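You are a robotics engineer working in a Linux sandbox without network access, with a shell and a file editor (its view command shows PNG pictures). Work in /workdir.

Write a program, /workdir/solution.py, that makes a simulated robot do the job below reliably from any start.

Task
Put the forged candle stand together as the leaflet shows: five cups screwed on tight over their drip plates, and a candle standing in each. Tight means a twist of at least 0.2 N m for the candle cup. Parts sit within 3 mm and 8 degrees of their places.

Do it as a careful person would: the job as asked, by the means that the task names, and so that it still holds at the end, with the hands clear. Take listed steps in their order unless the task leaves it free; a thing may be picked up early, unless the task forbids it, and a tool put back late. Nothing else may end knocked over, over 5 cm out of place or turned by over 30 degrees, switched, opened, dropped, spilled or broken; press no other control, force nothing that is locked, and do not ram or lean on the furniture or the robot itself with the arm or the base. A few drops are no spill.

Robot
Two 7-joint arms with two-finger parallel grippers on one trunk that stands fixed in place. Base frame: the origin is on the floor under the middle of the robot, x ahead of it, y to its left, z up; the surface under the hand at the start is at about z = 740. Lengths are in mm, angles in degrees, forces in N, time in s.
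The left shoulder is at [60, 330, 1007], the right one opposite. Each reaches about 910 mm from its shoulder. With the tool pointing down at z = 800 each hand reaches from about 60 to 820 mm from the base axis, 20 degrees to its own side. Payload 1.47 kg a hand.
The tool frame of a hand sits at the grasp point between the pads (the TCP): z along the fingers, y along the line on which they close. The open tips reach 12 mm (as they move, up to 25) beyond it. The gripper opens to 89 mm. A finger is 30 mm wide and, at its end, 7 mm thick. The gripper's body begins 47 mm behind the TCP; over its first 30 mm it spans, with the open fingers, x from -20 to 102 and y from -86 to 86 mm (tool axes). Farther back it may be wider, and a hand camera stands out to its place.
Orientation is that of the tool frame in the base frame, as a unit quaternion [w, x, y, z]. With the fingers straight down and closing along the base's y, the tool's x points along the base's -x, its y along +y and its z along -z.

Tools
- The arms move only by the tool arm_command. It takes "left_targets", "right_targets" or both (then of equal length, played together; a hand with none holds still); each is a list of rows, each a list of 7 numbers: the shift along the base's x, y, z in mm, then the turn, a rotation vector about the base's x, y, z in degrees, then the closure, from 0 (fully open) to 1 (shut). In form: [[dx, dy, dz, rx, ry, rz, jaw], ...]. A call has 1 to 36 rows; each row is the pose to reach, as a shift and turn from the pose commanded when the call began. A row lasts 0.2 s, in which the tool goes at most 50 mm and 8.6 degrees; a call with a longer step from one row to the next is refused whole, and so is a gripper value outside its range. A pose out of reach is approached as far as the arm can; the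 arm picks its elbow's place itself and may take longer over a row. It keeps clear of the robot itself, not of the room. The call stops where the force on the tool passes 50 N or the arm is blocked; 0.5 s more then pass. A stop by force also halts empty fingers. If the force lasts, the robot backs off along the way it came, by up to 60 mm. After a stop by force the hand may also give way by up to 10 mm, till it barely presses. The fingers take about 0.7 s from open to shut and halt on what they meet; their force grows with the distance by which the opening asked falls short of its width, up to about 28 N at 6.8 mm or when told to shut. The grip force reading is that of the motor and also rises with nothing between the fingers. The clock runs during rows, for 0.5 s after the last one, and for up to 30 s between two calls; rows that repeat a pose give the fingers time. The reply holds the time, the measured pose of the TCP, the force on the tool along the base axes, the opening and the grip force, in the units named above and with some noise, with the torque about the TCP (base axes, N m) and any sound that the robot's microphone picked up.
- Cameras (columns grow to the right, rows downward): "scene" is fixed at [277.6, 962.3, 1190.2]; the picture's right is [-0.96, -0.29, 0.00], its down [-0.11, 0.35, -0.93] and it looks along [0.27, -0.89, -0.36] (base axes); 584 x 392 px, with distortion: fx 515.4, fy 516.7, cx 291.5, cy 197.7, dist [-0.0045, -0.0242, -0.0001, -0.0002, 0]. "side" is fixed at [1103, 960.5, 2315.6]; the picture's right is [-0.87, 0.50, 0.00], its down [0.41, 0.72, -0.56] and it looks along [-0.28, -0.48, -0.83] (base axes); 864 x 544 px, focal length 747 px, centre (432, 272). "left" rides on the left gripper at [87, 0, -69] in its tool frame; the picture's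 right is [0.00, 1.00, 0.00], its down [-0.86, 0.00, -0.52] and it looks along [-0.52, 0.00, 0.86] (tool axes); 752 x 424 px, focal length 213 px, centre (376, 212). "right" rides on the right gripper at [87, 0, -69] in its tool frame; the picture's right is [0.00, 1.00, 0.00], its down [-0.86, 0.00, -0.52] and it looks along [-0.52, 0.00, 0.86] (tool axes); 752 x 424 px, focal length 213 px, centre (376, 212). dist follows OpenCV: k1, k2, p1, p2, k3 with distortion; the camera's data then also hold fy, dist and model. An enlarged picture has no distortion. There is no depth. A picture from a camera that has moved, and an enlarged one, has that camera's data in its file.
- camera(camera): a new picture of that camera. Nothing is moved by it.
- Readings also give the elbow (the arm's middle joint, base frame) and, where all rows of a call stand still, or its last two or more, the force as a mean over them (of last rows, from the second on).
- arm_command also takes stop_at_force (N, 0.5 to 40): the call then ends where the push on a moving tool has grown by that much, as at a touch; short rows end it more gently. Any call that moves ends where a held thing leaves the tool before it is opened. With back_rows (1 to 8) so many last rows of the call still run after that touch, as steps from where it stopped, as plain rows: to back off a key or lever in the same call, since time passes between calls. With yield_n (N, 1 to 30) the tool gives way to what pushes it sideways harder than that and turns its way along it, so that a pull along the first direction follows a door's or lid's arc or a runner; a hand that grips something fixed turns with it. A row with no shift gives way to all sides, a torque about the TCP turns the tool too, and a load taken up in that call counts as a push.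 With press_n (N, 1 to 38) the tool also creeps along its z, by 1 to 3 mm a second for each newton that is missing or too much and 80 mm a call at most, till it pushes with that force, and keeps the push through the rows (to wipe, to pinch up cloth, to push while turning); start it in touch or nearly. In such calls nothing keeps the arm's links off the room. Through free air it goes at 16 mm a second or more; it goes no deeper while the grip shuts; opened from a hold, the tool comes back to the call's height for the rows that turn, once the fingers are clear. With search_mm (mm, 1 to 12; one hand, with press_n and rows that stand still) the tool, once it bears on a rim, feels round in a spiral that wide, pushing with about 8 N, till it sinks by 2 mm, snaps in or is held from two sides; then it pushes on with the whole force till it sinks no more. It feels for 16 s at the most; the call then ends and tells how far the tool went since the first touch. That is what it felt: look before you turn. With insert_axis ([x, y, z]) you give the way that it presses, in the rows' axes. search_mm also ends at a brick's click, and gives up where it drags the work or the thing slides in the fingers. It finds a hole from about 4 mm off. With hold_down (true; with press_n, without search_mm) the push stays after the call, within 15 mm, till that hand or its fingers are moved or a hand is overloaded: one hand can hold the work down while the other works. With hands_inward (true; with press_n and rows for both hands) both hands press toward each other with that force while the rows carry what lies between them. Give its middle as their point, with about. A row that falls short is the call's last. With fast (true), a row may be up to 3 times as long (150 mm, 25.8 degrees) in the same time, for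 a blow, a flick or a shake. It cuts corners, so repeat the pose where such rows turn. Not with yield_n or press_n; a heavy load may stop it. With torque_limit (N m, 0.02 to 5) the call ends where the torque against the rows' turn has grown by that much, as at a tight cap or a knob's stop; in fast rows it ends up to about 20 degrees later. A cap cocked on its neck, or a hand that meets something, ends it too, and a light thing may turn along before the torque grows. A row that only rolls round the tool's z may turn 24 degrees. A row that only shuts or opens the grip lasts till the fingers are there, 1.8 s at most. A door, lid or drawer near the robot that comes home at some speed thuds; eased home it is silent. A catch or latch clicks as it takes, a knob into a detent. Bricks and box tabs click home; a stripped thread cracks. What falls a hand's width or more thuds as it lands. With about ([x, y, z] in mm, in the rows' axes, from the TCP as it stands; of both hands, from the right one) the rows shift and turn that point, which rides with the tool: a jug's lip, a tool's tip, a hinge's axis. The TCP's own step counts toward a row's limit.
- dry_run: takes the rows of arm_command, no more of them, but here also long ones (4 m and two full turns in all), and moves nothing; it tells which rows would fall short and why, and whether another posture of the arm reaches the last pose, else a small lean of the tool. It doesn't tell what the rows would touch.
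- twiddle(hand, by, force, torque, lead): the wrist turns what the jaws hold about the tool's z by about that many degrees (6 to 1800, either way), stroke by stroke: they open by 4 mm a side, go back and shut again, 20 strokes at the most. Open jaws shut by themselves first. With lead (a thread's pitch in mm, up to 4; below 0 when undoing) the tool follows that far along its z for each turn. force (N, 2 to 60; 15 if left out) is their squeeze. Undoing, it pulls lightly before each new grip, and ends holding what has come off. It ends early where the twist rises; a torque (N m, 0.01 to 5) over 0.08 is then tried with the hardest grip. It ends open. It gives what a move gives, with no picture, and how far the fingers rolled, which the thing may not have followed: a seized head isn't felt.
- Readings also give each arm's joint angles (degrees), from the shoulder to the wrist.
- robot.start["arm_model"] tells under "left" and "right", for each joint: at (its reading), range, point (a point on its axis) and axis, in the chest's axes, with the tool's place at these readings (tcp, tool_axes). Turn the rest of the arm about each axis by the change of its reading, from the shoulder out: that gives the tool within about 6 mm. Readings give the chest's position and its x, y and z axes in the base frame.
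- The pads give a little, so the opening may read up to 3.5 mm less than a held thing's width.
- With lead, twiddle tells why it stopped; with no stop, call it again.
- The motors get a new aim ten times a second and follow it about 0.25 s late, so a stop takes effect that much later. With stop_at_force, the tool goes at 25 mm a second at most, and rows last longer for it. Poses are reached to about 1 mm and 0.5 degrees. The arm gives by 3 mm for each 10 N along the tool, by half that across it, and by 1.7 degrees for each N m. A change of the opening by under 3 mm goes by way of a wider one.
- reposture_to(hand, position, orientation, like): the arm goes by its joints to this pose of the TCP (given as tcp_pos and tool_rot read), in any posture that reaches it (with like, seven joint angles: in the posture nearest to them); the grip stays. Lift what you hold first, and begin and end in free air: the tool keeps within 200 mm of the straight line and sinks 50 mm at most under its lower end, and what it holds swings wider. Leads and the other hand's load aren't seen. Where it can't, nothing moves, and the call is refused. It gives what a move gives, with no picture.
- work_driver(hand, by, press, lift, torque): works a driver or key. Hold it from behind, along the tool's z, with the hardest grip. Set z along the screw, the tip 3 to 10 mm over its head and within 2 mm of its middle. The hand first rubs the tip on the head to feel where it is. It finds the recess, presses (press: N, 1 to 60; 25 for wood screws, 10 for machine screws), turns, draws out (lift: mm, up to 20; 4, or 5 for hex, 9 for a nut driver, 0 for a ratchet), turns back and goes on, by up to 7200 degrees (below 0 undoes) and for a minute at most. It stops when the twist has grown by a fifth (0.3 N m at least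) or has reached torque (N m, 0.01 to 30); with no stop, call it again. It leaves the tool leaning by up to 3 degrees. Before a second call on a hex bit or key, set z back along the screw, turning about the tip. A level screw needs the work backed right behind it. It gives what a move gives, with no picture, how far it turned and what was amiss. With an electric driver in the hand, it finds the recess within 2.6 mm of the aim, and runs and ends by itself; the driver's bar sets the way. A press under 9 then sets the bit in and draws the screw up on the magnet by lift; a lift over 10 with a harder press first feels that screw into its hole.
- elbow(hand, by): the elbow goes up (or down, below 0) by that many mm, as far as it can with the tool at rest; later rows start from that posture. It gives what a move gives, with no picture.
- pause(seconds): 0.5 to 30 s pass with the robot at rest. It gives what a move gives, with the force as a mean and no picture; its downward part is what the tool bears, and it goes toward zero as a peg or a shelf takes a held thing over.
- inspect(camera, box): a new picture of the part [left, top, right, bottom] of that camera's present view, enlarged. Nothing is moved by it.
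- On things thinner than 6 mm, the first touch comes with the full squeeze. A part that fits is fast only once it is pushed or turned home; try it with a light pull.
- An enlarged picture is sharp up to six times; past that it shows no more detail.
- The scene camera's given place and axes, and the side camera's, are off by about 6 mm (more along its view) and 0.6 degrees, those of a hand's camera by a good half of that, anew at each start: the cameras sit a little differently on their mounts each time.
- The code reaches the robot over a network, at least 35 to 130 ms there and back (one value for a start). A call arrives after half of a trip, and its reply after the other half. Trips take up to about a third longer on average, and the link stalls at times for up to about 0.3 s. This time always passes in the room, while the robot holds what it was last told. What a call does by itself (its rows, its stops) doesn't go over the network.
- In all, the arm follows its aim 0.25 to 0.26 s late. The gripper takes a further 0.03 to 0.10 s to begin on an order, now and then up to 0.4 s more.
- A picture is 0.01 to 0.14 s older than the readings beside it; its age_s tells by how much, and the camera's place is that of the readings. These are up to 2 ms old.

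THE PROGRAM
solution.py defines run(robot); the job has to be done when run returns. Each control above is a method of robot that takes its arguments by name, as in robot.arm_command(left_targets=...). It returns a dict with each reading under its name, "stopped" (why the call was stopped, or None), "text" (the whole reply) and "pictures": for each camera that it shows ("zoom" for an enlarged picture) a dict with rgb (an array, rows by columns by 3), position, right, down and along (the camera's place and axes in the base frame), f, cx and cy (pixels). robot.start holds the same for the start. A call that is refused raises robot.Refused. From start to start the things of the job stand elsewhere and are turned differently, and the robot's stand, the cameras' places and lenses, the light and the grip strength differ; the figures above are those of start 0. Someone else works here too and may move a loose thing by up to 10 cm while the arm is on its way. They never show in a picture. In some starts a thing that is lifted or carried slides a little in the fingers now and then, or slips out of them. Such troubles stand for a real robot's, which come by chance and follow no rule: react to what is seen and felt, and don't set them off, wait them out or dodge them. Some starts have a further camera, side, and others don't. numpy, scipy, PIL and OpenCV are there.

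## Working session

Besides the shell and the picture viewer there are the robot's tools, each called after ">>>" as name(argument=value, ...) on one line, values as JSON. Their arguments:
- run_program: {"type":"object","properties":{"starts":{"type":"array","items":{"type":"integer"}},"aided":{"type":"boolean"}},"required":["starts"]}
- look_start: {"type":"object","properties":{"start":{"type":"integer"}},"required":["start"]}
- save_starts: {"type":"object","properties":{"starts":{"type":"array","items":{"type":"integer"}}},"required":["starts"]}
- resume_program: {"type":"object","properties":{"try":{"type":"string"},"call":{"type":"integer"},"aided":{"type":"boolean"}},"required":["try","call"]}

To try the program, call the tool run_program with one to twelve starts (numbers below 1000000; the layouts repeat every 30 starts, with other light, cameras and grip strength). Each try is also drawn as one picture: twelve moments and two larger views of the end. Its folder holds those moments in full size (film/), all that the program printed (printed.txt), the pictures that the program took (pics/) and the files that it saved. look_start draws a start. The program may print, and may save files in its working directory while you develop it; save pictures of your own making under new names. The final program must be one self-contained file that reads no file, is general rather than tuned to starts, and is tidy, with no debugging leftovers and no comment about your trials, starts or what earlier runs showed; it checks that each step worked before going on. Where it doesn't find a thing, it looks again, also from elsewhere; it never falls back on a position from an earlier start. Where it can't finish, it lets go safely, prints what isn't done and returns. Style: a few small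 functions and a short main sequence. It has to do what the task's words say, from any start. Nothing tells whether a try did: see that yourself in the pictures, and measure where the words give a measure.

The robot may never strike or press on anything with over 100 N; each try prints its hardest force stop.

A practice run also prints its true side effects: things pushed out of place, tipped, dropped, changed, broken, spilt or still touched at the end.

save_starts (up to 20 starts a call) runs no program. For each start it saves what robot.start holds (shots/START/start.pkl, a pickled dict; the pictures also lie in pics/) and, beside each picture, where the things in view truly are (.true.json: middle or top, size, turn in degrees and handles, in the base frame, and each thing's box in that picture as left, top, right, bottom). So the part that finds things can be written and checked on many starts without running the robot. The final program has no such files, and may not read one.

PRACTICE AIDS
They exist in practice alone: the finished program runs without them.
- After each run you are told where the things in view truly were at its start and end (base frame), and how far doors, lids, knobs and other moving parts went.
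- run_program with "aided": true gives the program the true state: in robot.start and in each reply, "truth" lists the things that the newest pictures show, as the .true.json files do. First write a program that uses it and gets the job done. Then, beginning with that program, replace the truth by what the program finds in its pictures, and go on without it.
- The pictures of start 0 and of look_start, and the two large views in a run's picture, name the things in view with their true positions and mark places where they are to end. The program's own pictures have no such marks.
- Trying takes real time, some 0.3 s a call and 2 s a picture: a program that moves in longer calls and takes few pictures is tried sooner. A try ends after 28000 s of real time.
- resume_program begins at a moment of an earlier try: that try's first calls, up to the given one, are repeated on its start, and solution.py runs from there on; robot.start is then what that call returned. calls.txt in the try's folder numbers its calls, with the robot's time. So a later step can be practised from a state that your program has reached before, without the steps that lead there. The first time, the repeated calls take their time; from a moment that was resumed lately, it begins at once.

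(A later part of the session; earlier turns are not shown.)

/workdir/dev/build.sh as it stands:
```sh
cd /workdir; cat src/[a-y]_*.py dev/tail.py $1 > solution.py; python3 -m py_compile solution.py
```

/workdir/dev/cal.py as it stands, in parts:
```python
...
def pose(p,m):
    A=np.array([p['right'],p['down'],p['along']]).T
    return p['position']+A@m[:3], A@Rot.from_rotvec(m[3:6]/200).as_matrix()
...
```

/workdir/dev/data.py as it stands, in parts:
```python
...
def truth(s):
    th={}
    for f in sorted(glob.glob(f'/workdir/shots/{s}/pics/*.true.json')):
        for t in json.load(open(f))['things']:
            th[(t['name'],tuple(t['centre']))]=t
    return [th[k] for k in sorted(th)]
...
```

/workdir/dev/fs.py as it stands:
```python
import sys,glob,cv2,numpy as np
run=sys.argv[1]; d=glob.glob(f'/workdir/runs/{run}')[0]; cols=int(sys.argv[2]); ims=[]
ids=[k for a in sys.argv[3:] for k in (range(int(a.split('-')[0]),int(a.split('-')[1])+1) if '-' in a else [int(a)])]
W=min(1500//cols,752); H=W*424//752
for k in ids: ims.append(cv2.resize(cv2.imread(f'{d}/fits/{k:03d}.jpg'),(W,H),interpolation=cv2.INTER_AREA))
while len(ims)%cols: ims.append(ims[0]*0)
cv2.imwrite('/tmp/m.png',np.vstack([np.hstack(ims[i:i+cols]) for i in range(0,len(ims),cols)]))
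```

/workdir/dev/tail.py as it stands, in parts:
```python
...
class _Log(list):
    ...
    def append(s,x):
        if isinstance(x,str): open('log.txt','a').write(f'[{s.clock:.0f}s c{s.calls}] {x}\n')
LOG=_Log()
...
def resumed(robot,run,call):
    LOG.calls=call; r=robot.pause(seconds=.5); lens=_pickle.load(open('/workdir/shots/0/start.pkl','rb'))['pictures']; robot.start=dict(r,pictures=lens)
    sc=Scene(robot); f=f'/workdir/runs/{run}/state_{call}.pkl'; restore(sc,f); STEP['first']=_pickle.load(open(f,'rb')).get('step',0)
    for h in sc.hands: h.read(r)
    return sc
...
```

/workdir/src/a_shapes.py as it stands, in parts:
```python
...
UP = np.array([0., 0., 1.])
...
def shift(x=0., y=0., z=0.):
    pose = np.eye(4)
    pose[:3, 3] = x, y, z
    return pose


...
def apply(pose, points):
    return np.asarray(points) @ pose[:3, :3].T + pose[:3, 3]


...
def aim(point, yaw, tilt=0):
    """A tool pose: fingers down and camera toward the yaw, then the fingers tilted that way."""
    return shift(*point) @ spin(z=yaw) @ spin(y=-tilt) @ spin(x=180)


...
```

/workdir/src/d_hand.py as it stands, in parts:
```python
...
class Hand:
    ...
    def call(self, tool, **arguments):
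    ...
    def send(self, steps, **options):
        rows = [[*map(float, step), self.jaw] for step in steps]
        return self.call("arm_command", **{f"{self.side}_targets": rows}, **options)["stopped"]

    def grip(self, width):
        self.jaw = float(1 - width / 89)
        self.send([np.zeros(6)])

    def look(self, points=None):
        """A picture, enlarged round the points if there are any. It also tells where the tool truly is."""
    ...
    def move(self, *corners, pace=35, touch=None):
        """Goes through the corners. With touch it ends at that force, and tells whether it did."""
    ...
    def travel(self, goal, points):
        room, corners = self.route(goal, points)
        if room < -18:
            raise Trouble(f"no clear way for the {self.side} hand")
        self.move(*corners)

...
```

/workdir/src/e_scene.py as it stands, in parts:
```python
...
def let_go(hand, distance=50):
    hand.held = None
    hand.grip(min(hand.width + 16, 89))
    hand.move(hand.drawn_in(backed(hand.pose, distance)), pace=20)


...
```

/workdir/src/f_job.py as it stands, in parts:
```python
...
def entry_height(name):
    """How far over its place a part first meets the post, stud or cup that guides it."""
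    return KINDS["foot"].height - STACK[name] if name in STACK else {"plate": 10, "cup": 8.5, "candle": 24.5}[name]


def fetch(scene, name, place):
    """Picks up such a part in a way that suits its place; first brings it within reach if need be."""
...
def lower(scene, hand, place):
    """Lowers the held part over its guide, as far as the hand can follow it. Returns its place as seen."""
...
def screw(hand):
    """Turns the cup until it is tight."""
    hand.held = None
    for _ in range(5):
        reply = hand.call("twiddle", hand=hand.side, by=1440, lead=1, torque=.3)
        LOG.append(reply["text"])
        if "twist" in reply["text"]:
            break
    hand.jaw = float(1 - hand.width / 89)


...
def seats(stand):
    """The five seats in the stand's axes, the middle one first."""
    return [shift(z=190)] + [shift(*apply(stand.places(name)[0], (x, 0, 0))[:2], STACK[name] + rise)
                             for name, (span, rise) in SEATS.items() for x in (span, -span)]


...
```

```bash
cd /workdir && cut -c1-300 runs/021_start0/log.txt | grep -v '==\| sight'
```

```text
[198s c108] take collar left [511.3  70.6 767.2] yaw 45 tilt 0
[213s c117]   fit#1 check_hold 1.17 at [ 380.3 -120.1  968.9] moved [-0.4  0.6 -0.3  0.3  0.5 -0.2]
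[213s c117]   fit#2 line_up 0.88 at [ 381.1 -120.   739.8] moved [ 0.6  0.3 -0.2  0.   0.   0. ]
[218s c120] lower collar: entry 99 end 30.0 left 29.8 miss [ 0.3 -0.3 29.8  0.  -0.1  0.1] F [-0.6  0.2 -1.2]
[222s c124]   fit#3 mount 0.89 at [ 380.2 -119.1  839.4] moved [-1.   1.  -2.5  0.   0.   0. ]
[222s c124] mounted collar: score 0.89 off [-1.   1.  -2.5  0.   0.   0. ]
[222s c124] take short arm left [677.9 440.2 767.1] yaw 91 tilt 0
[246s c135]   fit#5 check_hold 0.64 at [ 378.  -121.8  972.1] moved [-1.4 -1.6  2.2 -0.6  1.   0.1]
[246s c135]   fit#6 line_up 0.79 at [ 381.3 -120.6  740.3] moved [ 0.8 -0.4  0.3  0.   0.   0. ]
[251s c138] lower short arm: entry 73 end 5.6 left 5.0 miss [-1.4 -1.4  5.  -0.3 -0.1  0.1] F [-3.  -2.9  0. ]
[256s c142]   fit#7 mount 0.70 at [ 382.  -120.4  867.7] moved [ 0.6  0.2 -0.5  0.1 -0.6 -0.3]
[256s c142] mounted short arm: score 0.70 off [ 0.6  0.2 -0.5  0.1 -0.6 -0.3]
[256s c142] take spindle left [687.9 252.5 794.8] yaw 0 tilt 0
[272s c151]   fit#9 check_hold 0.87 at [ 381.4 -120.5  968.9] moved [ 0.5 -0.4  0.8 -0.1 -0.2 -0.1]
[272s c151]   fit#10 line_up 0.62 at [ 380.7 -120.   740.3] moved [0.2 0.3 0.3 0.  0.  0. ]
[278s c154] lower spindle: entry 57 end -1.0 left 0.3 miss [ 0.8  0.2  0.3 -0.1 -0.1 -0.1] F [ 0.  -0.4  3. ]
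[281s c158]   fit#11 mount 0.94 at [ 381.3 -120.8  885.1] moved [ 0.6 -0.8  0.8  0.   0.   0. ]
[281s c158] mounted spindle: score 0.94 off [ 0.6 -0.8  0.8  0.   0.   0. ]
[281s c158] take plate right [ 586.2 -196.3  774.3] yaw 15 tilt 0
[305s c169]   fit#13 check_hold 1.04 at [ 380.5 -120.9  967.7] moved [ 0.1 -0.1  0.4  0.2  0.4  0. ]
[305s c169]   fit#14 line_up 0.69 at [ 381.8 -119.7  740. ] moved [1.3 0.6 0.  0.  0.  0. ]
[308s c172] lower plate: entry 10 end -2.0 left 0.3 miss [ 0.4  0.   0.3  0.1  0.  -0.1] F [ 1.1 -0.2  0.5]
[312s c176]   fit#15 mount 0.90 at [ 382.8 -119.3  931.2] moved [ 1.   0.3  1.2  0.1 -0.  -0. ]
[312s c176] mounted plate: score 0.90 off [ 1.   0.3  1.2  0.1 -0.  -0. ]
[312s c176] take plate right [ 631.5 -274.   774.3] yaw 0 tilt 0
[325s c185]   fit#17 check_hold 1.02 at [ 478.7 -200.1  909.9] moved [ 0.2 -0.3  0.1 -0.6  0.  -0.1]
[325s c185]   fit#18 line_up 1.00 at [ 381.2 -120.5  740. ] moved [ 0.7 -0.2  0.   0.   0.   0. ]
[328s c188] lower plate: entry 10 end -2.0 left -0.4 miss [ 0.9  0.3 -0.4  0.2  0.1 -0.1] F [ 1.4 -0.9  2.9]
[332s c192]   fit#19 mount 0.91 at [ 479.8 -199.1  872.6] moved [ 1.   0.3  0.6 -0.9 -0.3 -0. ]
[332s c192] mounted plate: score 0.91 off [ 1.   0.3  0.6 -0.9 -0.3 -0. ]
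[332s c192] take plate right [ 677.9 -195.1  774.3] yaw 15 tilt 0
[348s c201]   fit#21 check_hold 1.09 at [283.5 -43.8 910.9] moved [ 0.6 -0.1  0.4  0.6  0.2  0.1]
[348s c201]   fit#22 line_up 0.83 at [ 382.  -120.1  739.6] moved [ 1.5  0.2 -0.4  0.   0.   0. ]
[351s c204] lower plate: entry 10 end -2.0 left -1.3 miss [-0.3  0.7 -1.3  0.   0.1  0.2] F [-0.4  0.   3. ]
[355s c208]   fit#23 mount 0.94 at [285.4 -42.2 872.5] moved [1.  0.5 0.8 0.2 0.3 0. ]
[355s c208] mounted plate: score 0.94 off [1.  0.5 0.8 0.2 0.3 0. ]
[355s c208] take plate right [ 723.4 -272.8  774.3] yaw 45 tilt 0
[378s c219]   fit#25 check_hold 0.98 at [437.8 -52.5 945.9] moved [ 0.6 -0.   0.6 -0.9  0.1  0. ]
[378s c219]   fit#26 line_up 0.94 at [ 381.5 -120.5  739.9] moved [ 1.  -0.2 -0.1  0.   0.   0. ]
[381s c222] lower plate: entry 10 end -2.0 left -1.4 miss [ 0.2  0.1 -1.4  0.2 -0.   0.1] F [-0.4  0.1  1.4]
[384s c226]   fit#27 mount 0.95 at [438.4 -52.4 908.5] moved [ 0.3 -0.3  0.5  0.5  0.3  0. ]
[384s c226] mounted plate: score 0.95 off [ 0.3 -0.3  0.5  0.5  0.3  0. ]
[384s c226] take plate right [ 676.8 -351.8  774.3] yaw 0 tilt 0
[400s c235]   fit#29 check_hold 1.13 at [ 326.6 -188.8  945.4] moved [ 0.6 -0.2  0.4 -0.5 -0.2 -0.4]
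[400s c235]   fit#30 line_up 0.95 at [ 380.8 -120.8  740. ] moved [ 0.3 -0.5 -0.   0.   0.   0. ]
[403s c238] lower plate: entry 10 end -2.0 left -1.4 miss [ 0.6  0.2 -1.4 -0.1  0.   0. ] F [-0.2  0.3  1. ]
[407s c242]   fit#31 mount 0.86 at [ 328.  -188.9  908.1] moved [ 1.   0.6  0.2 -0.3  0.6 -0. ]
[407s c242] mounted plate: score 0.86 off [ 1.   0.6  0.2 -0.3  0.6 -0. ]
[407s c242] take cup right [444.6  46.3 778.7] yaw 90 tilt 0
[423s c251]   fit#33 check_hold 1.18 at [ 382.1 -118.8  968.9] moved [ 1.1  0.5  0.4 -0.3 -0.1 -0.4]
[423s c251]   fit#34 line_up 0.50 at [ 382.1 -120.8  739.8] moved [ 1.6 -0.5 -0.2  0.   0.   0. ]
[426s c254] lower cup: entry 8.5 end -2.0 left 3.9 miss [0.2 0.4 3.9 0.  0.2 0.2] F [-0.5  0.5  0.9]
[487s c255] clock: 486.6
left_tcp_pos: [300.1, 580.1, 1061.0]
left_tool_rot: [0.002, 0.906, 0.423, 0.001]
left_contact_force: [0.0, -0.3, 0.3]
left_mean force: [0.12, 0.04, -0.13]
left_wrist_torque: [0.02, -0.05, 0.0]
left_grip_width: 42.2
left_finger_force: 0.0
left_joint angles: [-74.3, -28.3, 21.8, 126.1, 10.6, 80.6, -6.6]
left_elbow: [54.0, 229.7, 1287.0]
right_tcp_pos: [381.2, -120.5, 969.8]
right_tool_rot: [0.008, -0.549, 0.836, 0.003]
right_contact_force: [0.3, 0.4, 0.9]
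right_mean force: [0.15, 0.02, -0.05]
right_wrist_torque: [0.02, -0.02, 0.02]
right_grip_width: 41.6
right_finger_force: 0.1
right_joint angles: [-91.8, 27.5, 131.2, 133.5, -22.1, 66.0, 165.2]
right_elbow: [94.1, -432.6, 1282.5]
chest position: [0.1, 0.2, 1007.1]
chest axes: [[1.0, 0.0, 0.0], [0.0, 1.0, 0.0], [0.0, 0.0, 1.0]]
fingers rolled: 1050.0
strokes: 7
[511s c256] clock: 510.7
left_tcp_pos: [300.1, 580.1, 1061.0]
left_tool_rot: [0.002, 0.906, 0.423, 0.001]
left_contact_force: [-0.4, 0.5, -0.6]
left_mean force: [0.01, 0.2, -0.03]
left_wrist_torque: [0.0, -0.01, 0.02]
left_grip_width: 42.2
left_finger_force: 0.1
left_joint angles: [-74.2, -28.3, 21.7, 126.1, 10.6, 80.6, -6.6]
left_elbow: [54.0, 229.7, 1287.0]
right_tcp_pos: [381.4, -120.2, 969.7]
right_tool_rot: [-0.002, 0.893, 0.45, 0.006]
right_contact_force: [-0.4, -0.2, -0.1]
right_mean force: [-0.04, -0.34, 0.06]
right_wrist_torque: [-0.02, -0.03, -0.01]
right_grip_width: 41.6
right_finger_force: 0.0
right_joint angles: [-63.1, 54.9, 116.5, 130.1, -47.7, 84.1, 20.0]
right_elbow: [201.8, -509.5, 1197.7]
chest position: [0.1, 0.2, 1007.1]
chest axes: [[1.0, 0.0, 0.0], [0.0, 1.0, 0.0], [0.0, 0.0, 1.0]]
fingers rolled: 61.0
strokes: 2
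stopped: the twist at the wrist rose to the torque asked for
[515s c260]   fit#35 mount 0.86 at [ 382.6 -120.8  931.3] moved [ 0.4 -0.  -0.1  0.2 -1.5  0. ]
[515s c260] mounted cup: score 0.86 off [ 0.4 -0.  -0.1  0.2 -1.5  0. ]
[515s c260] take cup right [370.  114.  778.7] yaw 60 tilt 0
[531s c269]   fit#37 check_hold 1.20 at [ 477.6 -199.4  910.1] moved [ 0.4 -0.1  0.4 -0.   0.2 -0.1]
[531s c269]   fit#38 line_up 0.54 at [ 380.7 -120.4  739.8] moved [ 0.2 -0.1 -0.2  0.   0.   0. ]
[534s c272] lower cup: entry 8.5 end -2.0 left 3.1 miss [ 1.1  0.2  3.1 -0.1 -0.2 -0.2] F [ 2.6  1.5 -0.2]
[596s c273] clock: 595.6
left_tcp_pos: [300.1, 580.1, 1061.0]
left_tool_rot: [0.002, 0.906, 0.423, 0.001]
left_contact_force: [-0.2, -0.5, 0.2]
left_mean force: [0.08, -0.11, 0.1]
left_wrist_torque: [-0.01, 0.01, 0.0]
left_grip_width: 42.2
left_finger_force: 0.0
left_joint angles: [-74.1, -28.3, 21.7, 126.1, 10.5, 80.6, -6.6]
left_elbow: [53.1, 231.4, 1290.3]
right_tcp_pos: [477.9, -199.0, 913.9]
right_tool_rot: [0.004, -0.432, 0.902, 0.0]
right_contact_force: [1.3, 0.0, 0.3]
right_mean force: [1.4, 0.28, -0.74]
right_wrist_torque: [-0.02, 0.03, 0.02]
right_grip_width: 43.6
right_finger_force: 0.0
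right_joint angles: [-89.7, 8.5, 108.7, 129.1, -10.0, 53.7, 153.9]
right_elbow: [110.2, -355.5, 1296.5]
chest position: [0.1, 0.2, 1007.1]
chest axes: [[1.0, 0.0, 0.0], [0.0, 1.0, 0.0], [0.0, 0.0, 1.0]]
fingers rolled: 1050.0
strokes: 7
[619s c274] clock: 618.8
left_tcp_pos: [300.1, 580.1, 1061.0]
left_tool_rot: [0.002, 0.906, 0.423, 0.001]
left_contact_force: [-0.7, 0.5, -0.5]
left_mean force: [0.08, 0.09, 0.04]
left_wrist_torque: [0.03, -0.01, 0.0]
left_grip_width: 42.2
left_finger_force: 0.0
left_joint angles: [-74.1, -28.3, 21.6, 126.1, 10.5, 80.6, -6.6]
left_elbow: [53.1, 231.4, 1290.3]
right_tcp_pos: [478.9, -198.5, 913.9]
right_tool_rot: [-0.001, 0.932, 0.363, 0.002]
right_contact_force: [-0.5, -0.6, 0.0]
right_mean force: [0.06, -0.17, -0.13]
right_wrist_torque: [-0.01, 0.01, 0.02]
right_grip_width: 41.6
right_finger_force: 0.0
right_joint angles: [-69.7, 41.0, 98.3, 125.8, -44.3, 68.3, 8.2]
right_elbow: [173.2, -487.8, 1233.8]
chest position: [0.1, 0.2, 1007.1]
chest axes: [[1.0, 0.0, 0.0], [0.0, 1.0, 0.0], [0.0, 0.0, 1.0]]
fingers rolled: 55.0
strokes: 2
stopped: the twist at the wrist rose to the torque asked for
[623s c278]   fit#39 mount 0.83 at [ 479.5 -199.5  872.9] moved [ 1.2 -0.3 -0.4  0.5 -1.2  0. ]
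[623s c278] mounted cup: score 0.83 off [ 1.2 -0.3 -0.4  0.5 -1.2  0. ]
[623s c278] take cup right [459.3 144.7 778.7] yaw -180 tilt 0
[644s c288]   fit#41 check_hold 0.98 at [283.1 -41.  910.5] moved [0.5 0.4 0.4 0.  0.2 0.3]
[644s c288]   fit#42 line_up 0.43 at [ 382.1 -119.7  739.9] moved [ 1.6  0.6 -0.1  0.   0.   0. ]
[648s c291] lower cup: entry 8.5 end -2.0 left 2.8 miss [ 0.5  0.6  2.8 -0.2 -0.1 -0.6] F [ 0.1 -1.6  0.8]
[716s c292] clock: 716.0
left_tcp_pos: [300.1, 580.1, 1061.0]
left_tool_rot: [0.002, 0.906, 0.423, 0.001]
left_contact_force: [-0.1, 0.1, -0.7]
left_mean force: [0.03, 0.09, -0.14]
left_wrist_torque: [0.02, -0.03, 0.0]
left_grip_width: 42.2
left_finger_force: 0.1
left_joint angles: [-73.9, -28.2, 21.5, 126.1, 10.4, 80.6, -6.5]
left_elbow: [53.1, 231.4, 1290.3]
right_tcp_pos: [283.8, -41.8, 911.3]
right_tool_rot: [0.001, 0.71, -0.704, -0.005]
right_contact_force: [0.4, -0.2, 0.1]
right_mean force: [0.12, -0.1, 0.17]
right_wrist_torque: [0.0, -0.01, 0.04]
right_grip_width: 41.7
right_finger_force: 0.1
right_joint angles: [-74.6, 25.5, 129.1, 142.2, -22.8, 56.8, 159.9]
right_elbow: [125.9, -412.5, 1284.2]
chest position: [0.1, 0.2, 1007.1]
chest axes: [[1.0, 0.0, 0.0], [0.0, 1.0, 0.0], [0.0, 0.0, 1.0]]
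fingers rolled: 1041.0
strokes: 8
[739s c293] clock: 738.6
left_tcp_pos: [300.1, 580.1, 1061.0]
left_tool_rot: [0.002, 0.906, 0.423, 0.001]
left_contact_force: [-0.6, -0.1, 0.5]
left_mean force: [-0.14, 0.09, -0.03]
left_wrist_torque: [-0.01, -0.01, 0.02]
left_grip_width: 42.2
left_finger_force: 0.1
left_joint angles: [-73.9, -28.2, 21.5, 126.1, 10.4, 80.6, -6.5]
left_elbow: [53.1, 231.4, 1290.3]
right_tcp_pos: [283.8, -41.9, 911.3]
right_tool_rot: [-0.001, 0.789, 0.614, -0.001]
right_contact_force: [-0.3, -0.4, 0.2]
right_mean force: [-0.15, 0.06, 0.18]
right_wrist_torque: [0.0, -0.04, -0.04]
right_grip_width: 41.7
right_finger_force: 0.0
right_joint angles: [-48.7, 52.7, 111.9, 139.1, -49.7, 74.6, 16.5]
right_elbow: [242.9, -465.1, 1195.7]
chest position: [0.1, 0.2, 1007.1]
chest axes: [[1.0, 0.0, 0.0], [0.0, 1.0, 0.0], [0.0, 0.0, 1.0]]
fingers rolled: 55.0
strokes: 2
stopped: the twist at the wrist rose to the torque asked for
[743s c297]   fit#43 mount 0.95 at [284.8 -42.  873. ] moved [ 0.2  0.3 -0.4  0.4 -0.2 -0. ]
[743s c297] mounted cup: score 0.95 off [ 0.2  0.3 -0.4  0.4 -0.2 -0. ]
[743s c297] take cup right [ 733.3 -437.1  778.7] yaw -15 tilt 0
[763s c307]   fit#45 check_hold 1.13 at [436.7 -51.8 946.2] moved [ 0.6  0.   0.1  0.  -0.1 -0.1]
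[763s c307]   fit#46 line_up 0.48 at [ 379.5 -119.9  740.1] moved [-1.   0.4  0.1  0.   0.   0. ]
[766s c310] lower cup: entry 8.5 end -2.0 left 3.2 miss [ 1.  -0.1  3.2 -0.1  0.1 -0.1] F [-0.1 -0.6  0. ]
[828s c311] clock: 828.2
left_tcp_pos: [300.1, 580.1, 1061.0]
left_tool_rot: [0.002, 0.906, 0.423, 0.001]
left_contact_force: [0.4, -0.6, 0.9]
left_mean force: [-0.03, -0.1, 0.06]
left_wrist_torque: [0.02, 0.01, -0.03]
left_grip_width: 42.2
left_finger_force: 0.1
left_joint angles: [-73.7, -28.2, 21.4, 126.1, 10.4, 80.6, -6.4]
left_elbow: [53.1, 231.4, 1290.3]
right_tcp_pos: [435.4, -51.1, 946.9]
right_tool_rot: [0.007, -0.476, 0.88, 0.002]
right_contact_force: [0.4, 0.3, -0.6]
right_mean force: [-0.08, -0.01, 0.02]
right_wrist_torque: [0.01, -0.01, -0.01]
right_grip_width: 43.8
right_finger_force: 0.1
right_joint angles: [-1.0, 0.3, 37.7, 120.3, -0.2, 58.7, 160.0]
right_elbow: [105.2, -300.3, 1298.5]
chest position: [0.1, 0.2, 1007.1]
chest axes: [[1.0, 0.0, 0.0], [0.0, 1.0, 0.0], [0.0, 0.0, 1.0]]
fingers rolled: 1060.0
strokes: 7
[850s c312] clock: 850.5
left_tcp_pos: [300.1, 580.1, 1061.0]
left_tool_rot: [0.002, 0.906, 0.423, 0.001]
left_contact_force: [-0.3, -0.5, 0.0]
left_mean force: [-0.08, -0.31, 0.07]
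left_wrist_torque: [0.01, -0.01, -0.01]
left_grip_width: 42.2
left_finger_force: 0.1
left_joint angles: [-73.7, -28.2, 21.4, 126.1, 10.4, 80.6, -6.4]
left_elbow: [53.1, 231.4, 1290.3]
right_tcp_pos: [435.7, -51.3, 947.0]
right_tool_rot: [-0.002, 0.906, 0.423, 0.005]
right_contact_force: [-0.9, -0.3, 0.1]
right_mean force: [0.12, 0.25, -0.05]
right_wrist_torque: [-0.02, 0.03, 0.03]
right_grip_width: 43.4
right_finger_force: 0.2
right_joint angles: [2.7, 0.5, 33.9, 120.0, -0.2, 59.0, -13.3]
right_elbow: [108.0, -299.9, 1301.3]
chest position: [0.1, 0.2, 1007.1]
chest axes: [[1.0, 0.0, 0.0], [0.0, 1.0, 0.0], [0.0, 0.0, 1.0]]
fingers rolled: 55.0
strokes: 2
stopped: the twist at the wrist rose to the torque asked for
[854s c316]   fit#47 mount 0.78 at [437.1 -51.2 909.5] moved [ 1.   0.3 -0.1  0.3 -1.2  0. ]
[854s c316] mounted cup: score 0.78 off [ 1.   0.3 -0.1  0.3 -1.2  0. ]
[854s c316] take cup right [ 411.5 -251.9  782.9] yaw 90 tilt 25
[870s c323] put_down cup at [ 418. -318.  740.]
[876s c328] take cup right [ 418.  -318.   778.7] yaw 0 tilt 0
[889s c337]   fit#50 check_hold 1.04 at [ 327.3 -188.4  946.9] moved [ 0.3 -0.3  0.3  0.   0.1  0. ]
[889s c337]   fit#51 line_up 0.65 at [ 381.5 -120.2  740.4] moved [1.  0.1 0.4 0.  0.  0. ]
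[893s c340] lower cup: entry 8.5 end -2.0 left 3.0 miss [ 0.6 -0.9  3.  -0.1  0.  -0.2] F [ 0.4 -0.3  0.6]
[954s c341] clock: 954.4
left_tcp_pos: [300.1, 580.1, 1061.0]
left_tool_rot: [0.002, 0.906, 0.423, 0.001]
left_contact_force: [-0.1, -0.4, 0.1]
left_mean force: [-0.19, -0.05, -0.11]
left_wrist_torque: [0.01, -0.04, -0.01]
left_grip_width: 42.2
left_finger_force: 0.0
left_joint angles: [-73.5, -28.2, 21.2, 126.1, 10.3, 80.6, -6.3]
left_elbow: [50.9, 233.7, 1290.9]
right_tcp_pos: [326.1, -189.2, 949.1]
right_tool_rot: [0.009, -0.006, 1.0, -0.001]
right_contact_force: [-0.4, -0.6, 0.4]
right_mean force: [-0.14, 0.15, -0.18]
right_wrist_torque: [0.0, -0.02, -0.05]
right_grip_width: 43.4
right_finger_force: 0.0
right_joint angles: [-27.5, -50.8, 46.2, 148.1, 35.3, 74.3, 175.1]
right_elbow: [-106.9, -202.0, 1220.7]
chest position: [0.1, 0.2, 1007.1]
chest axes: [[1.0, 0.0, 0.0], [0.0, 1.0, 0.0], [0.0, 0.0, 1.0]]
fingers rolled: 1100.0
strokes: 7
[974s c342] clock: 974.3
left_tcp_pos: [300.1, 580.1, 1061.0]
left_tool_rot: [0.002, 0.906, 0.423, 0.001]
left_contact_force: [-0.8, 0.0, 0.3]
left_mean force: [0.21, -0.04, 0.22]
left_wrist_torque: [-0.05, 0.01, 0.0]
left_grip_width: 42.2
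left_finger_force: 0.0
left_joint angles: [-73.5, -28.2, 21.2, 126.1, 10.3, 80.6, -6.3]
left_elbow: [50.9, 233.7, 1290.9]
right_tcp_pos: [326.0, -189.2, 949.2]
right_tool_rot: [0.001, 0.996, -0.087, 0.008]
right_contact_force: [-0.4, 0.0, -0.1]
right_mean force: [0.0, 0.09, 0.02]
right_wrist_torque: [0.03, 0.02, -0.01]
right_grip_width: 41.7
right_finger_force: 0.0
right_joint angles: [10.7, -35.0, 15.8, 150.2, 9.5, 63.3, 29.6]
right_elbow: [-66.8, -340.5, 1276.3]
chest position: [0.1, 0.2, 1007.1]
chest axes: [[1.0, 0.0, 0.0], [0.0, 1.0, 0.0], [0.0, 0.0, 1.0]]
fingers rolled: 11.0
strokes: 2
stopped: the twist at the wrist rose to the torque asked for
[978s c346]   fit#52 mount 0.55 at [ 326.8 -189.9  908.2] moved [-1.  -1.  -1.7 -0.1 -0.1  0. ]
[978s c346] mounted cup: score 0.55 off [-1.  -1.  -1.7 -0.1 -0.1  0. ]
[978s c346] take candle right [530.1 153.3 813. ] yaw 60 tilt 0
[996s c355]   fit#54 check_hold 0.54 at [ 322.6 -189.9  970.4] moved [-3.6 -1.  -0.5 -0.4  2.6 -0.1]
[996s c355]   fit#55 line_up 1.02 at [ 381.  -120.2  740. ] moved [0.5 0.1 0.  0.  0.  0. ]
[1000s c358] lower candle: entry 24.5 end -2.0 left 3.8 miss [-0.4 -0.5  3.8  0.1 -0.1  0.1] F [-0.1 -0.4  0.9]
[1001s c361]   fit#56 check_hold 0.69 at [ 325.9 -189.   970.2] moved [-0.4 -0.2 -0.8  0.3 -0.9  0.1]
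[1001s c361]   fit#57 line_up 1.02 at [ 380.8 -120.2  740. ] moved [0.3 0.1 0.  0.  0.  0. ]
[1005s c364] lower candle: entry 24.5 end -2.0 left 2.6 miss [-0.3 -0.7  2.6 -0.1  0.   0.1] F [-0.6 -0.6  0.4]
[1010s c368]   fit#58 mount 0.47 at [ 331.9 -186.   918.7] moved [ 4.8  2.9 -0.4  4.4 -5.  -0. ]
[1010s c368] mounted candle: score 0.47 off [ 4.8  2.9 -0.4  4.4 -5.  -0. ]
[1010s c368] take candle left [527.9 209.1 812.9] yaw -45 tilt 0
[1028s c378]   fit#60 check_hold 0.40 at [433.2 -51.4 971.6] moved [-3.8  0.2 -0.6 -1.2  1.7  0.2]
[1028s c378]   fit#61 line_up 0.77 at [ 377.8 -119.6  740.1] moved [-2.7  0.7  0.1  0.   0.   0. ]
[1033s c381] lower candle: entry 24.5 end -2.0 left 2.9 miss [-0.3  1.   2.9  0.  -0.  -0.1] F [0.4 0.9 1.2]
[1037s c385]   fit#62 mount 0.55 at [431.7 -46.7 923. ] moved [-2.7  4.4  3.9  4.9  4.1 -0. ]
[1037s c385] mounted candle: score 0.55 off [-2.7  4.4  3.9  4.9  4.1 -0. ]
[1037s c385] CRASH Traceback (most recent call last): | line 1252, in run | line 1257, in experiment | line 1165, in assemble | line 1236, in insist | line 1124, in mount | <run_path>.Trouble: the candle does not sit on its place
[1037s c385] end cpu 40
```

```bash
cd /workdir && sed -i 's/LOG.append(reply\["text"\])/LOG.append("twiddle " + reply["text"].split("]]")[-1].replace("\\n", " | ") + f" z {hand.pose[2, 3]:.1f}")/' src/f_job.py && python3 dev/fs.py 021* 3 33,34,35 2>/dev/null; python3 dev/fs.py 021* 3 34 42 52 59-62 53 58
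```

```text
(no output)
```

View /tmp/m.png

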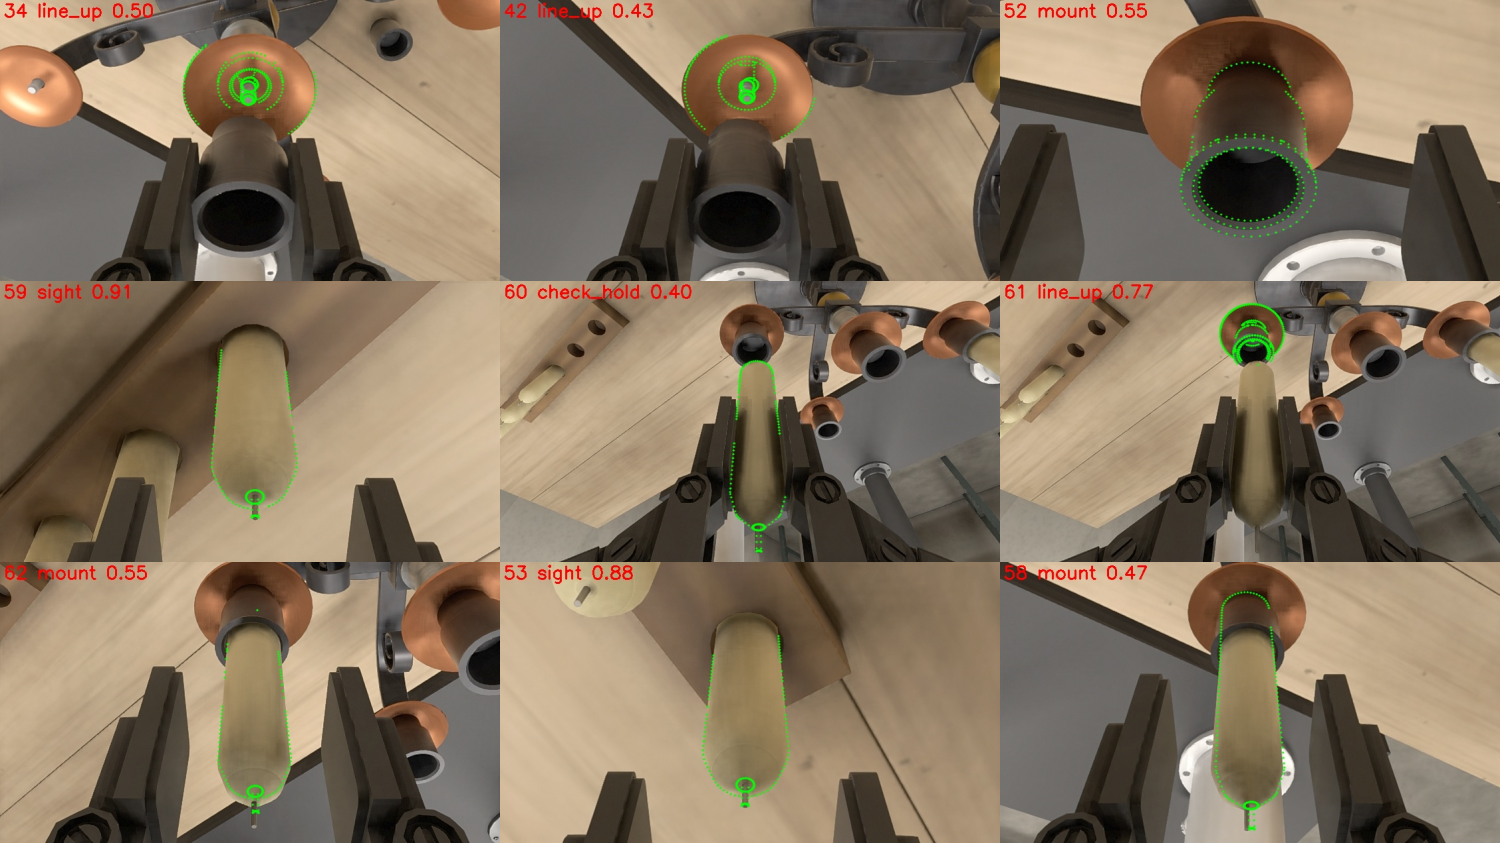

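```bash
cd /workdir && python3 -c "
import sys; sys.path.insert(0,'dev'); from data import *
print([t for t in truth(0) if t['name']=='candle'][0])"; cat > /tmp/x.py <<'E'
def experiment(robot):
    scene=resumed(robot,'021_start0',346); S=seats(scene.stand); hand=scene.hands[1]
    for k,sg,n,st in ((4,1,14,1.5),(3,-1,24,3)):
        p=apply(scene.stand.pose@S[k],(0,0,1.5+37.5)); hand.grip(47)
        scene.travel(hand,aim(p+40*UP,45)); hand.move(aim(p,45)); hand.grip(0); out=[]
        for i in range(n):
            r=hand.call('arm_command',right_targets=[[0,0,0,0,0,sg*st,1]]*3); out.append(f"{r['right_wrist_torque'][2]:.2f}")
            if 'sound' in r['text'] or 'crack' in r['text']: out.append(r['text'][-80:])
        LOG.append(f'turn {sg*st} per step: '+' '.join(out)); let_go(hand)
    hand,place=fetch(scene,'candle',shift(z=15)@S[1]); goal=lower(scene,hand,place); out=[]
    for i in range(8):
        hand.send([(0,0,-1.2,0,0,0)]*3); out.append(f'{hand.held.pose[2,3]:.1f} F{hand.force[2]:.0f}')
    let_go(hand); hand.look(); LOG.append(' '.join(out)+str([t['centre'] for t in LOG.truth if t['name']=='candle']))
E
sed -i 's/"candle": 24.5}/"candle": 20.5}/' src/f_job.py; sh dev/build.sh /tmp/x.py
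```

```text
{'name': 'candle', 'centre': [521.0, 377.0, 791.0], 'size': [21.0, 21.0, 92.0], 'yaw': -88.0, 'tilt': 0, 'foot_top_z': [745.0, 837.0], 'box': [518, 339, 530, 361]}
```

>>> resume_program(try="021_start0", call=346, aided=true)

```text
start 0: the program ran to its end; ended at 880 s after 61 calls; force stops 0; side effects: cs candle is still touched; picture: runs/022_start0/film.png
truly, at the start (base frame, mm): candle stand foot middle [687.0, 2.0, 840.0], turned -68.0 degrees; twisted sleeve middle [898.0, 204.0, 771.0], turned 28.0 degrees; long scrolled arm middle [771.0, 278.0, 768.0], turned -87.0 degrees; brass collar middle [511.0, 71.0, 753.0], turned -136.0 degrees; short scrolled arm middle [679.0, 440.0, 765.0], turned 91.0 degrees; bright spindle middle [688.0, 252.0, 763.0], turned 15.0 degrees; drip plate middle [585.0, -196.0, 760.0], turned -60.0 degrees; candle middle [521.0, 377.0, 791.0], turned -88.0 degrees; drip plate middle [631.0, -274.0, 760.0], turned -60.0 degrees; candle middle [523.0, 321.0, 791.0], turned -88.0 degrees; drip plate middle [676.0, -351.0, 760.0], turned -60.0 degrees; candle middle [525.0, 265.0, 791.0], turned -88.0 degrees; drip plate middle [677.0, -195.0, 760.0], turned -60.0 degrees; candle middle [527.0, 209.0, 791.0], turned -88.0 degrees; drip plate middle [722.0, -272.0, 760.0], turned -60.0 degrees; candle middle [529.0, 153.0, 791.0], turned -88.0 degrees
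truly, at the end (base frame, mm): candle stand foot middle [382.0, -121.0, 840.0], turned -38.0 degrees; twisted sleeve middle [382.0, -121.0, 795.0], turned -9.0 degrees; long scrolled arm middle [382.0, -121.0, 854.0], turned -38.0 degrees; brass collar middle [383.0, -121.0, 855.0], turned 128.0 degrees; short scrolled arm middle [382.0, -121.0, 893.0], turned -129.0 degrees; bright spindle middle [656.0, 133.0, 763.0], turned 26.0 degrees; drip plate middle [382.0, -120.0, 931.0], turned -39.0 degrees; candle middle [521.0, 377.0, 791.0], turned -88.0 degrees; drip plate middle [444.0, -269.0, 744.0], turned -94.0 degrees; candle middle [523.0, 321.0, 791.0], turned -88.0 degrees; drip plate middle [327.0, -188.0, 914.0], turned -43.0 degrees; candle middle [525.0, 265.0, 791.0], turned -88.0 degrees; drip plate middle [285.0, -43.0, 876.0], turned 45.0 degrees; candle middle [527.0, 209.0, 791.0], turned -88.0 degrees; drip plate middle [439.0, -52.0, 750.0], turned -28.0 degrees; candle middle [476.0, -200.0, 980.0], turned -126.0 degrees
crash
```

```bash
cd /workdir && cut -c1-400 runs/022_start0/log.txt
```

```text
[826s c366] turn 1.5 per step: 0.00 0.04 -0.01 0.00 0.02 0.01 0.02 -0.02 0.03 0.00 -0.02 -0.03 0.02 -0.03
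[834s c372] NOTE heard: thud, thud
[862s c396] turn -3 per step: -0.03 0.00 0.00 0.01 -0.02 -0.05 0.00 0.00 0.02 0.00 -0.01 0.01 0.03 0.02 -0.01 -0.03 0.00 0.02 0.02 -0.02 0.00 0.02 0.00 -0.01
[864s c398] take candle right [530.1 153.3 813. ] yaw 60 tilt 0
[869s c401]   fit#0 sight 0.75 at [531.3 154.2 746. ] moved [-0.3  0.9 -0.   0.4  1.1  0. ]
[880s c407]   fit#1 check_hold 0.75 at [ 474.5 -201.   933.6] moved [-3.7 -1.1 -1.1 -0.1  1.7  0.1]
[880s c407]   fit#2 line_up 0.14 at [ 373.5 -120.5  740. ] moved [-7.  -0.2 -0.   0.   0.   0. ]
[880s c407] CRASH Traceback (most recent call last): | line 1252, in run | line 1264, in experiment | line 1083, in lower | line 1072, in line_up | <run_path>.Trouble: the stand is not where it was
[880s c407] end cpu 3
```

```bash
cd /workdir; wc -l runs/021_start0/calls.txt runs/022_start0/calls.txt; paste <(cut -c1-60 runs/021_start0/calls.txt) <(cut -c1-60 runs/022_start0/calls.txt) | awk 'NR==35||NR==89||NR==107||NR==108||(NR>=140&&NR<=150)||NR==255||NR==256||NR==346||NR==347' | cut -c1-140; ls runs | tail -4
```

```text
  385 runs/021_start0/calls.txt
  407 runs/022_start0/calls.txt
  792 total
35 63.1 s camera	35 63.1 s camera
89 167.6 s inspect	89 167.6 s inspect
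107 197.3 s inspect	107 197.3 s inspect
108 198.4 s pause	108 198.4 s pause
140 253.6 s arm_command	140 253.1 s arm_command
141 255.7 s arm_command	141 255.2 s arm_command
142 255.8 s inspect	142 255.3 s inspect
143 261.6 s arm_command	143 261.0 s arm_command
144 262.4 s arm_command	144 261.7 s arm_command
145 262.5 s inspect	145 261.8 s inspect
146 263.4 s arm_command	146 262.7 s arm_command
147 265.6 s arm_command	147 264.9 s arm_command
148 266.8 s arm_command	148 266.1 s arm_command
149 268.0 s arm_command	149 267.3 s arm_command
150 272.5 s arm_command	150 270.1 s arm_command
255 486.6 s twiddle	255 485.9 s twiddle
256 510.7 s twiddle	256 561.1 s twiddle
346 978.5 s inspect	346 801.0 s inspect
347 983.7 s arm_command	347 802.1 s pause
019_start0
020_start0
021_start0
022_start0
```

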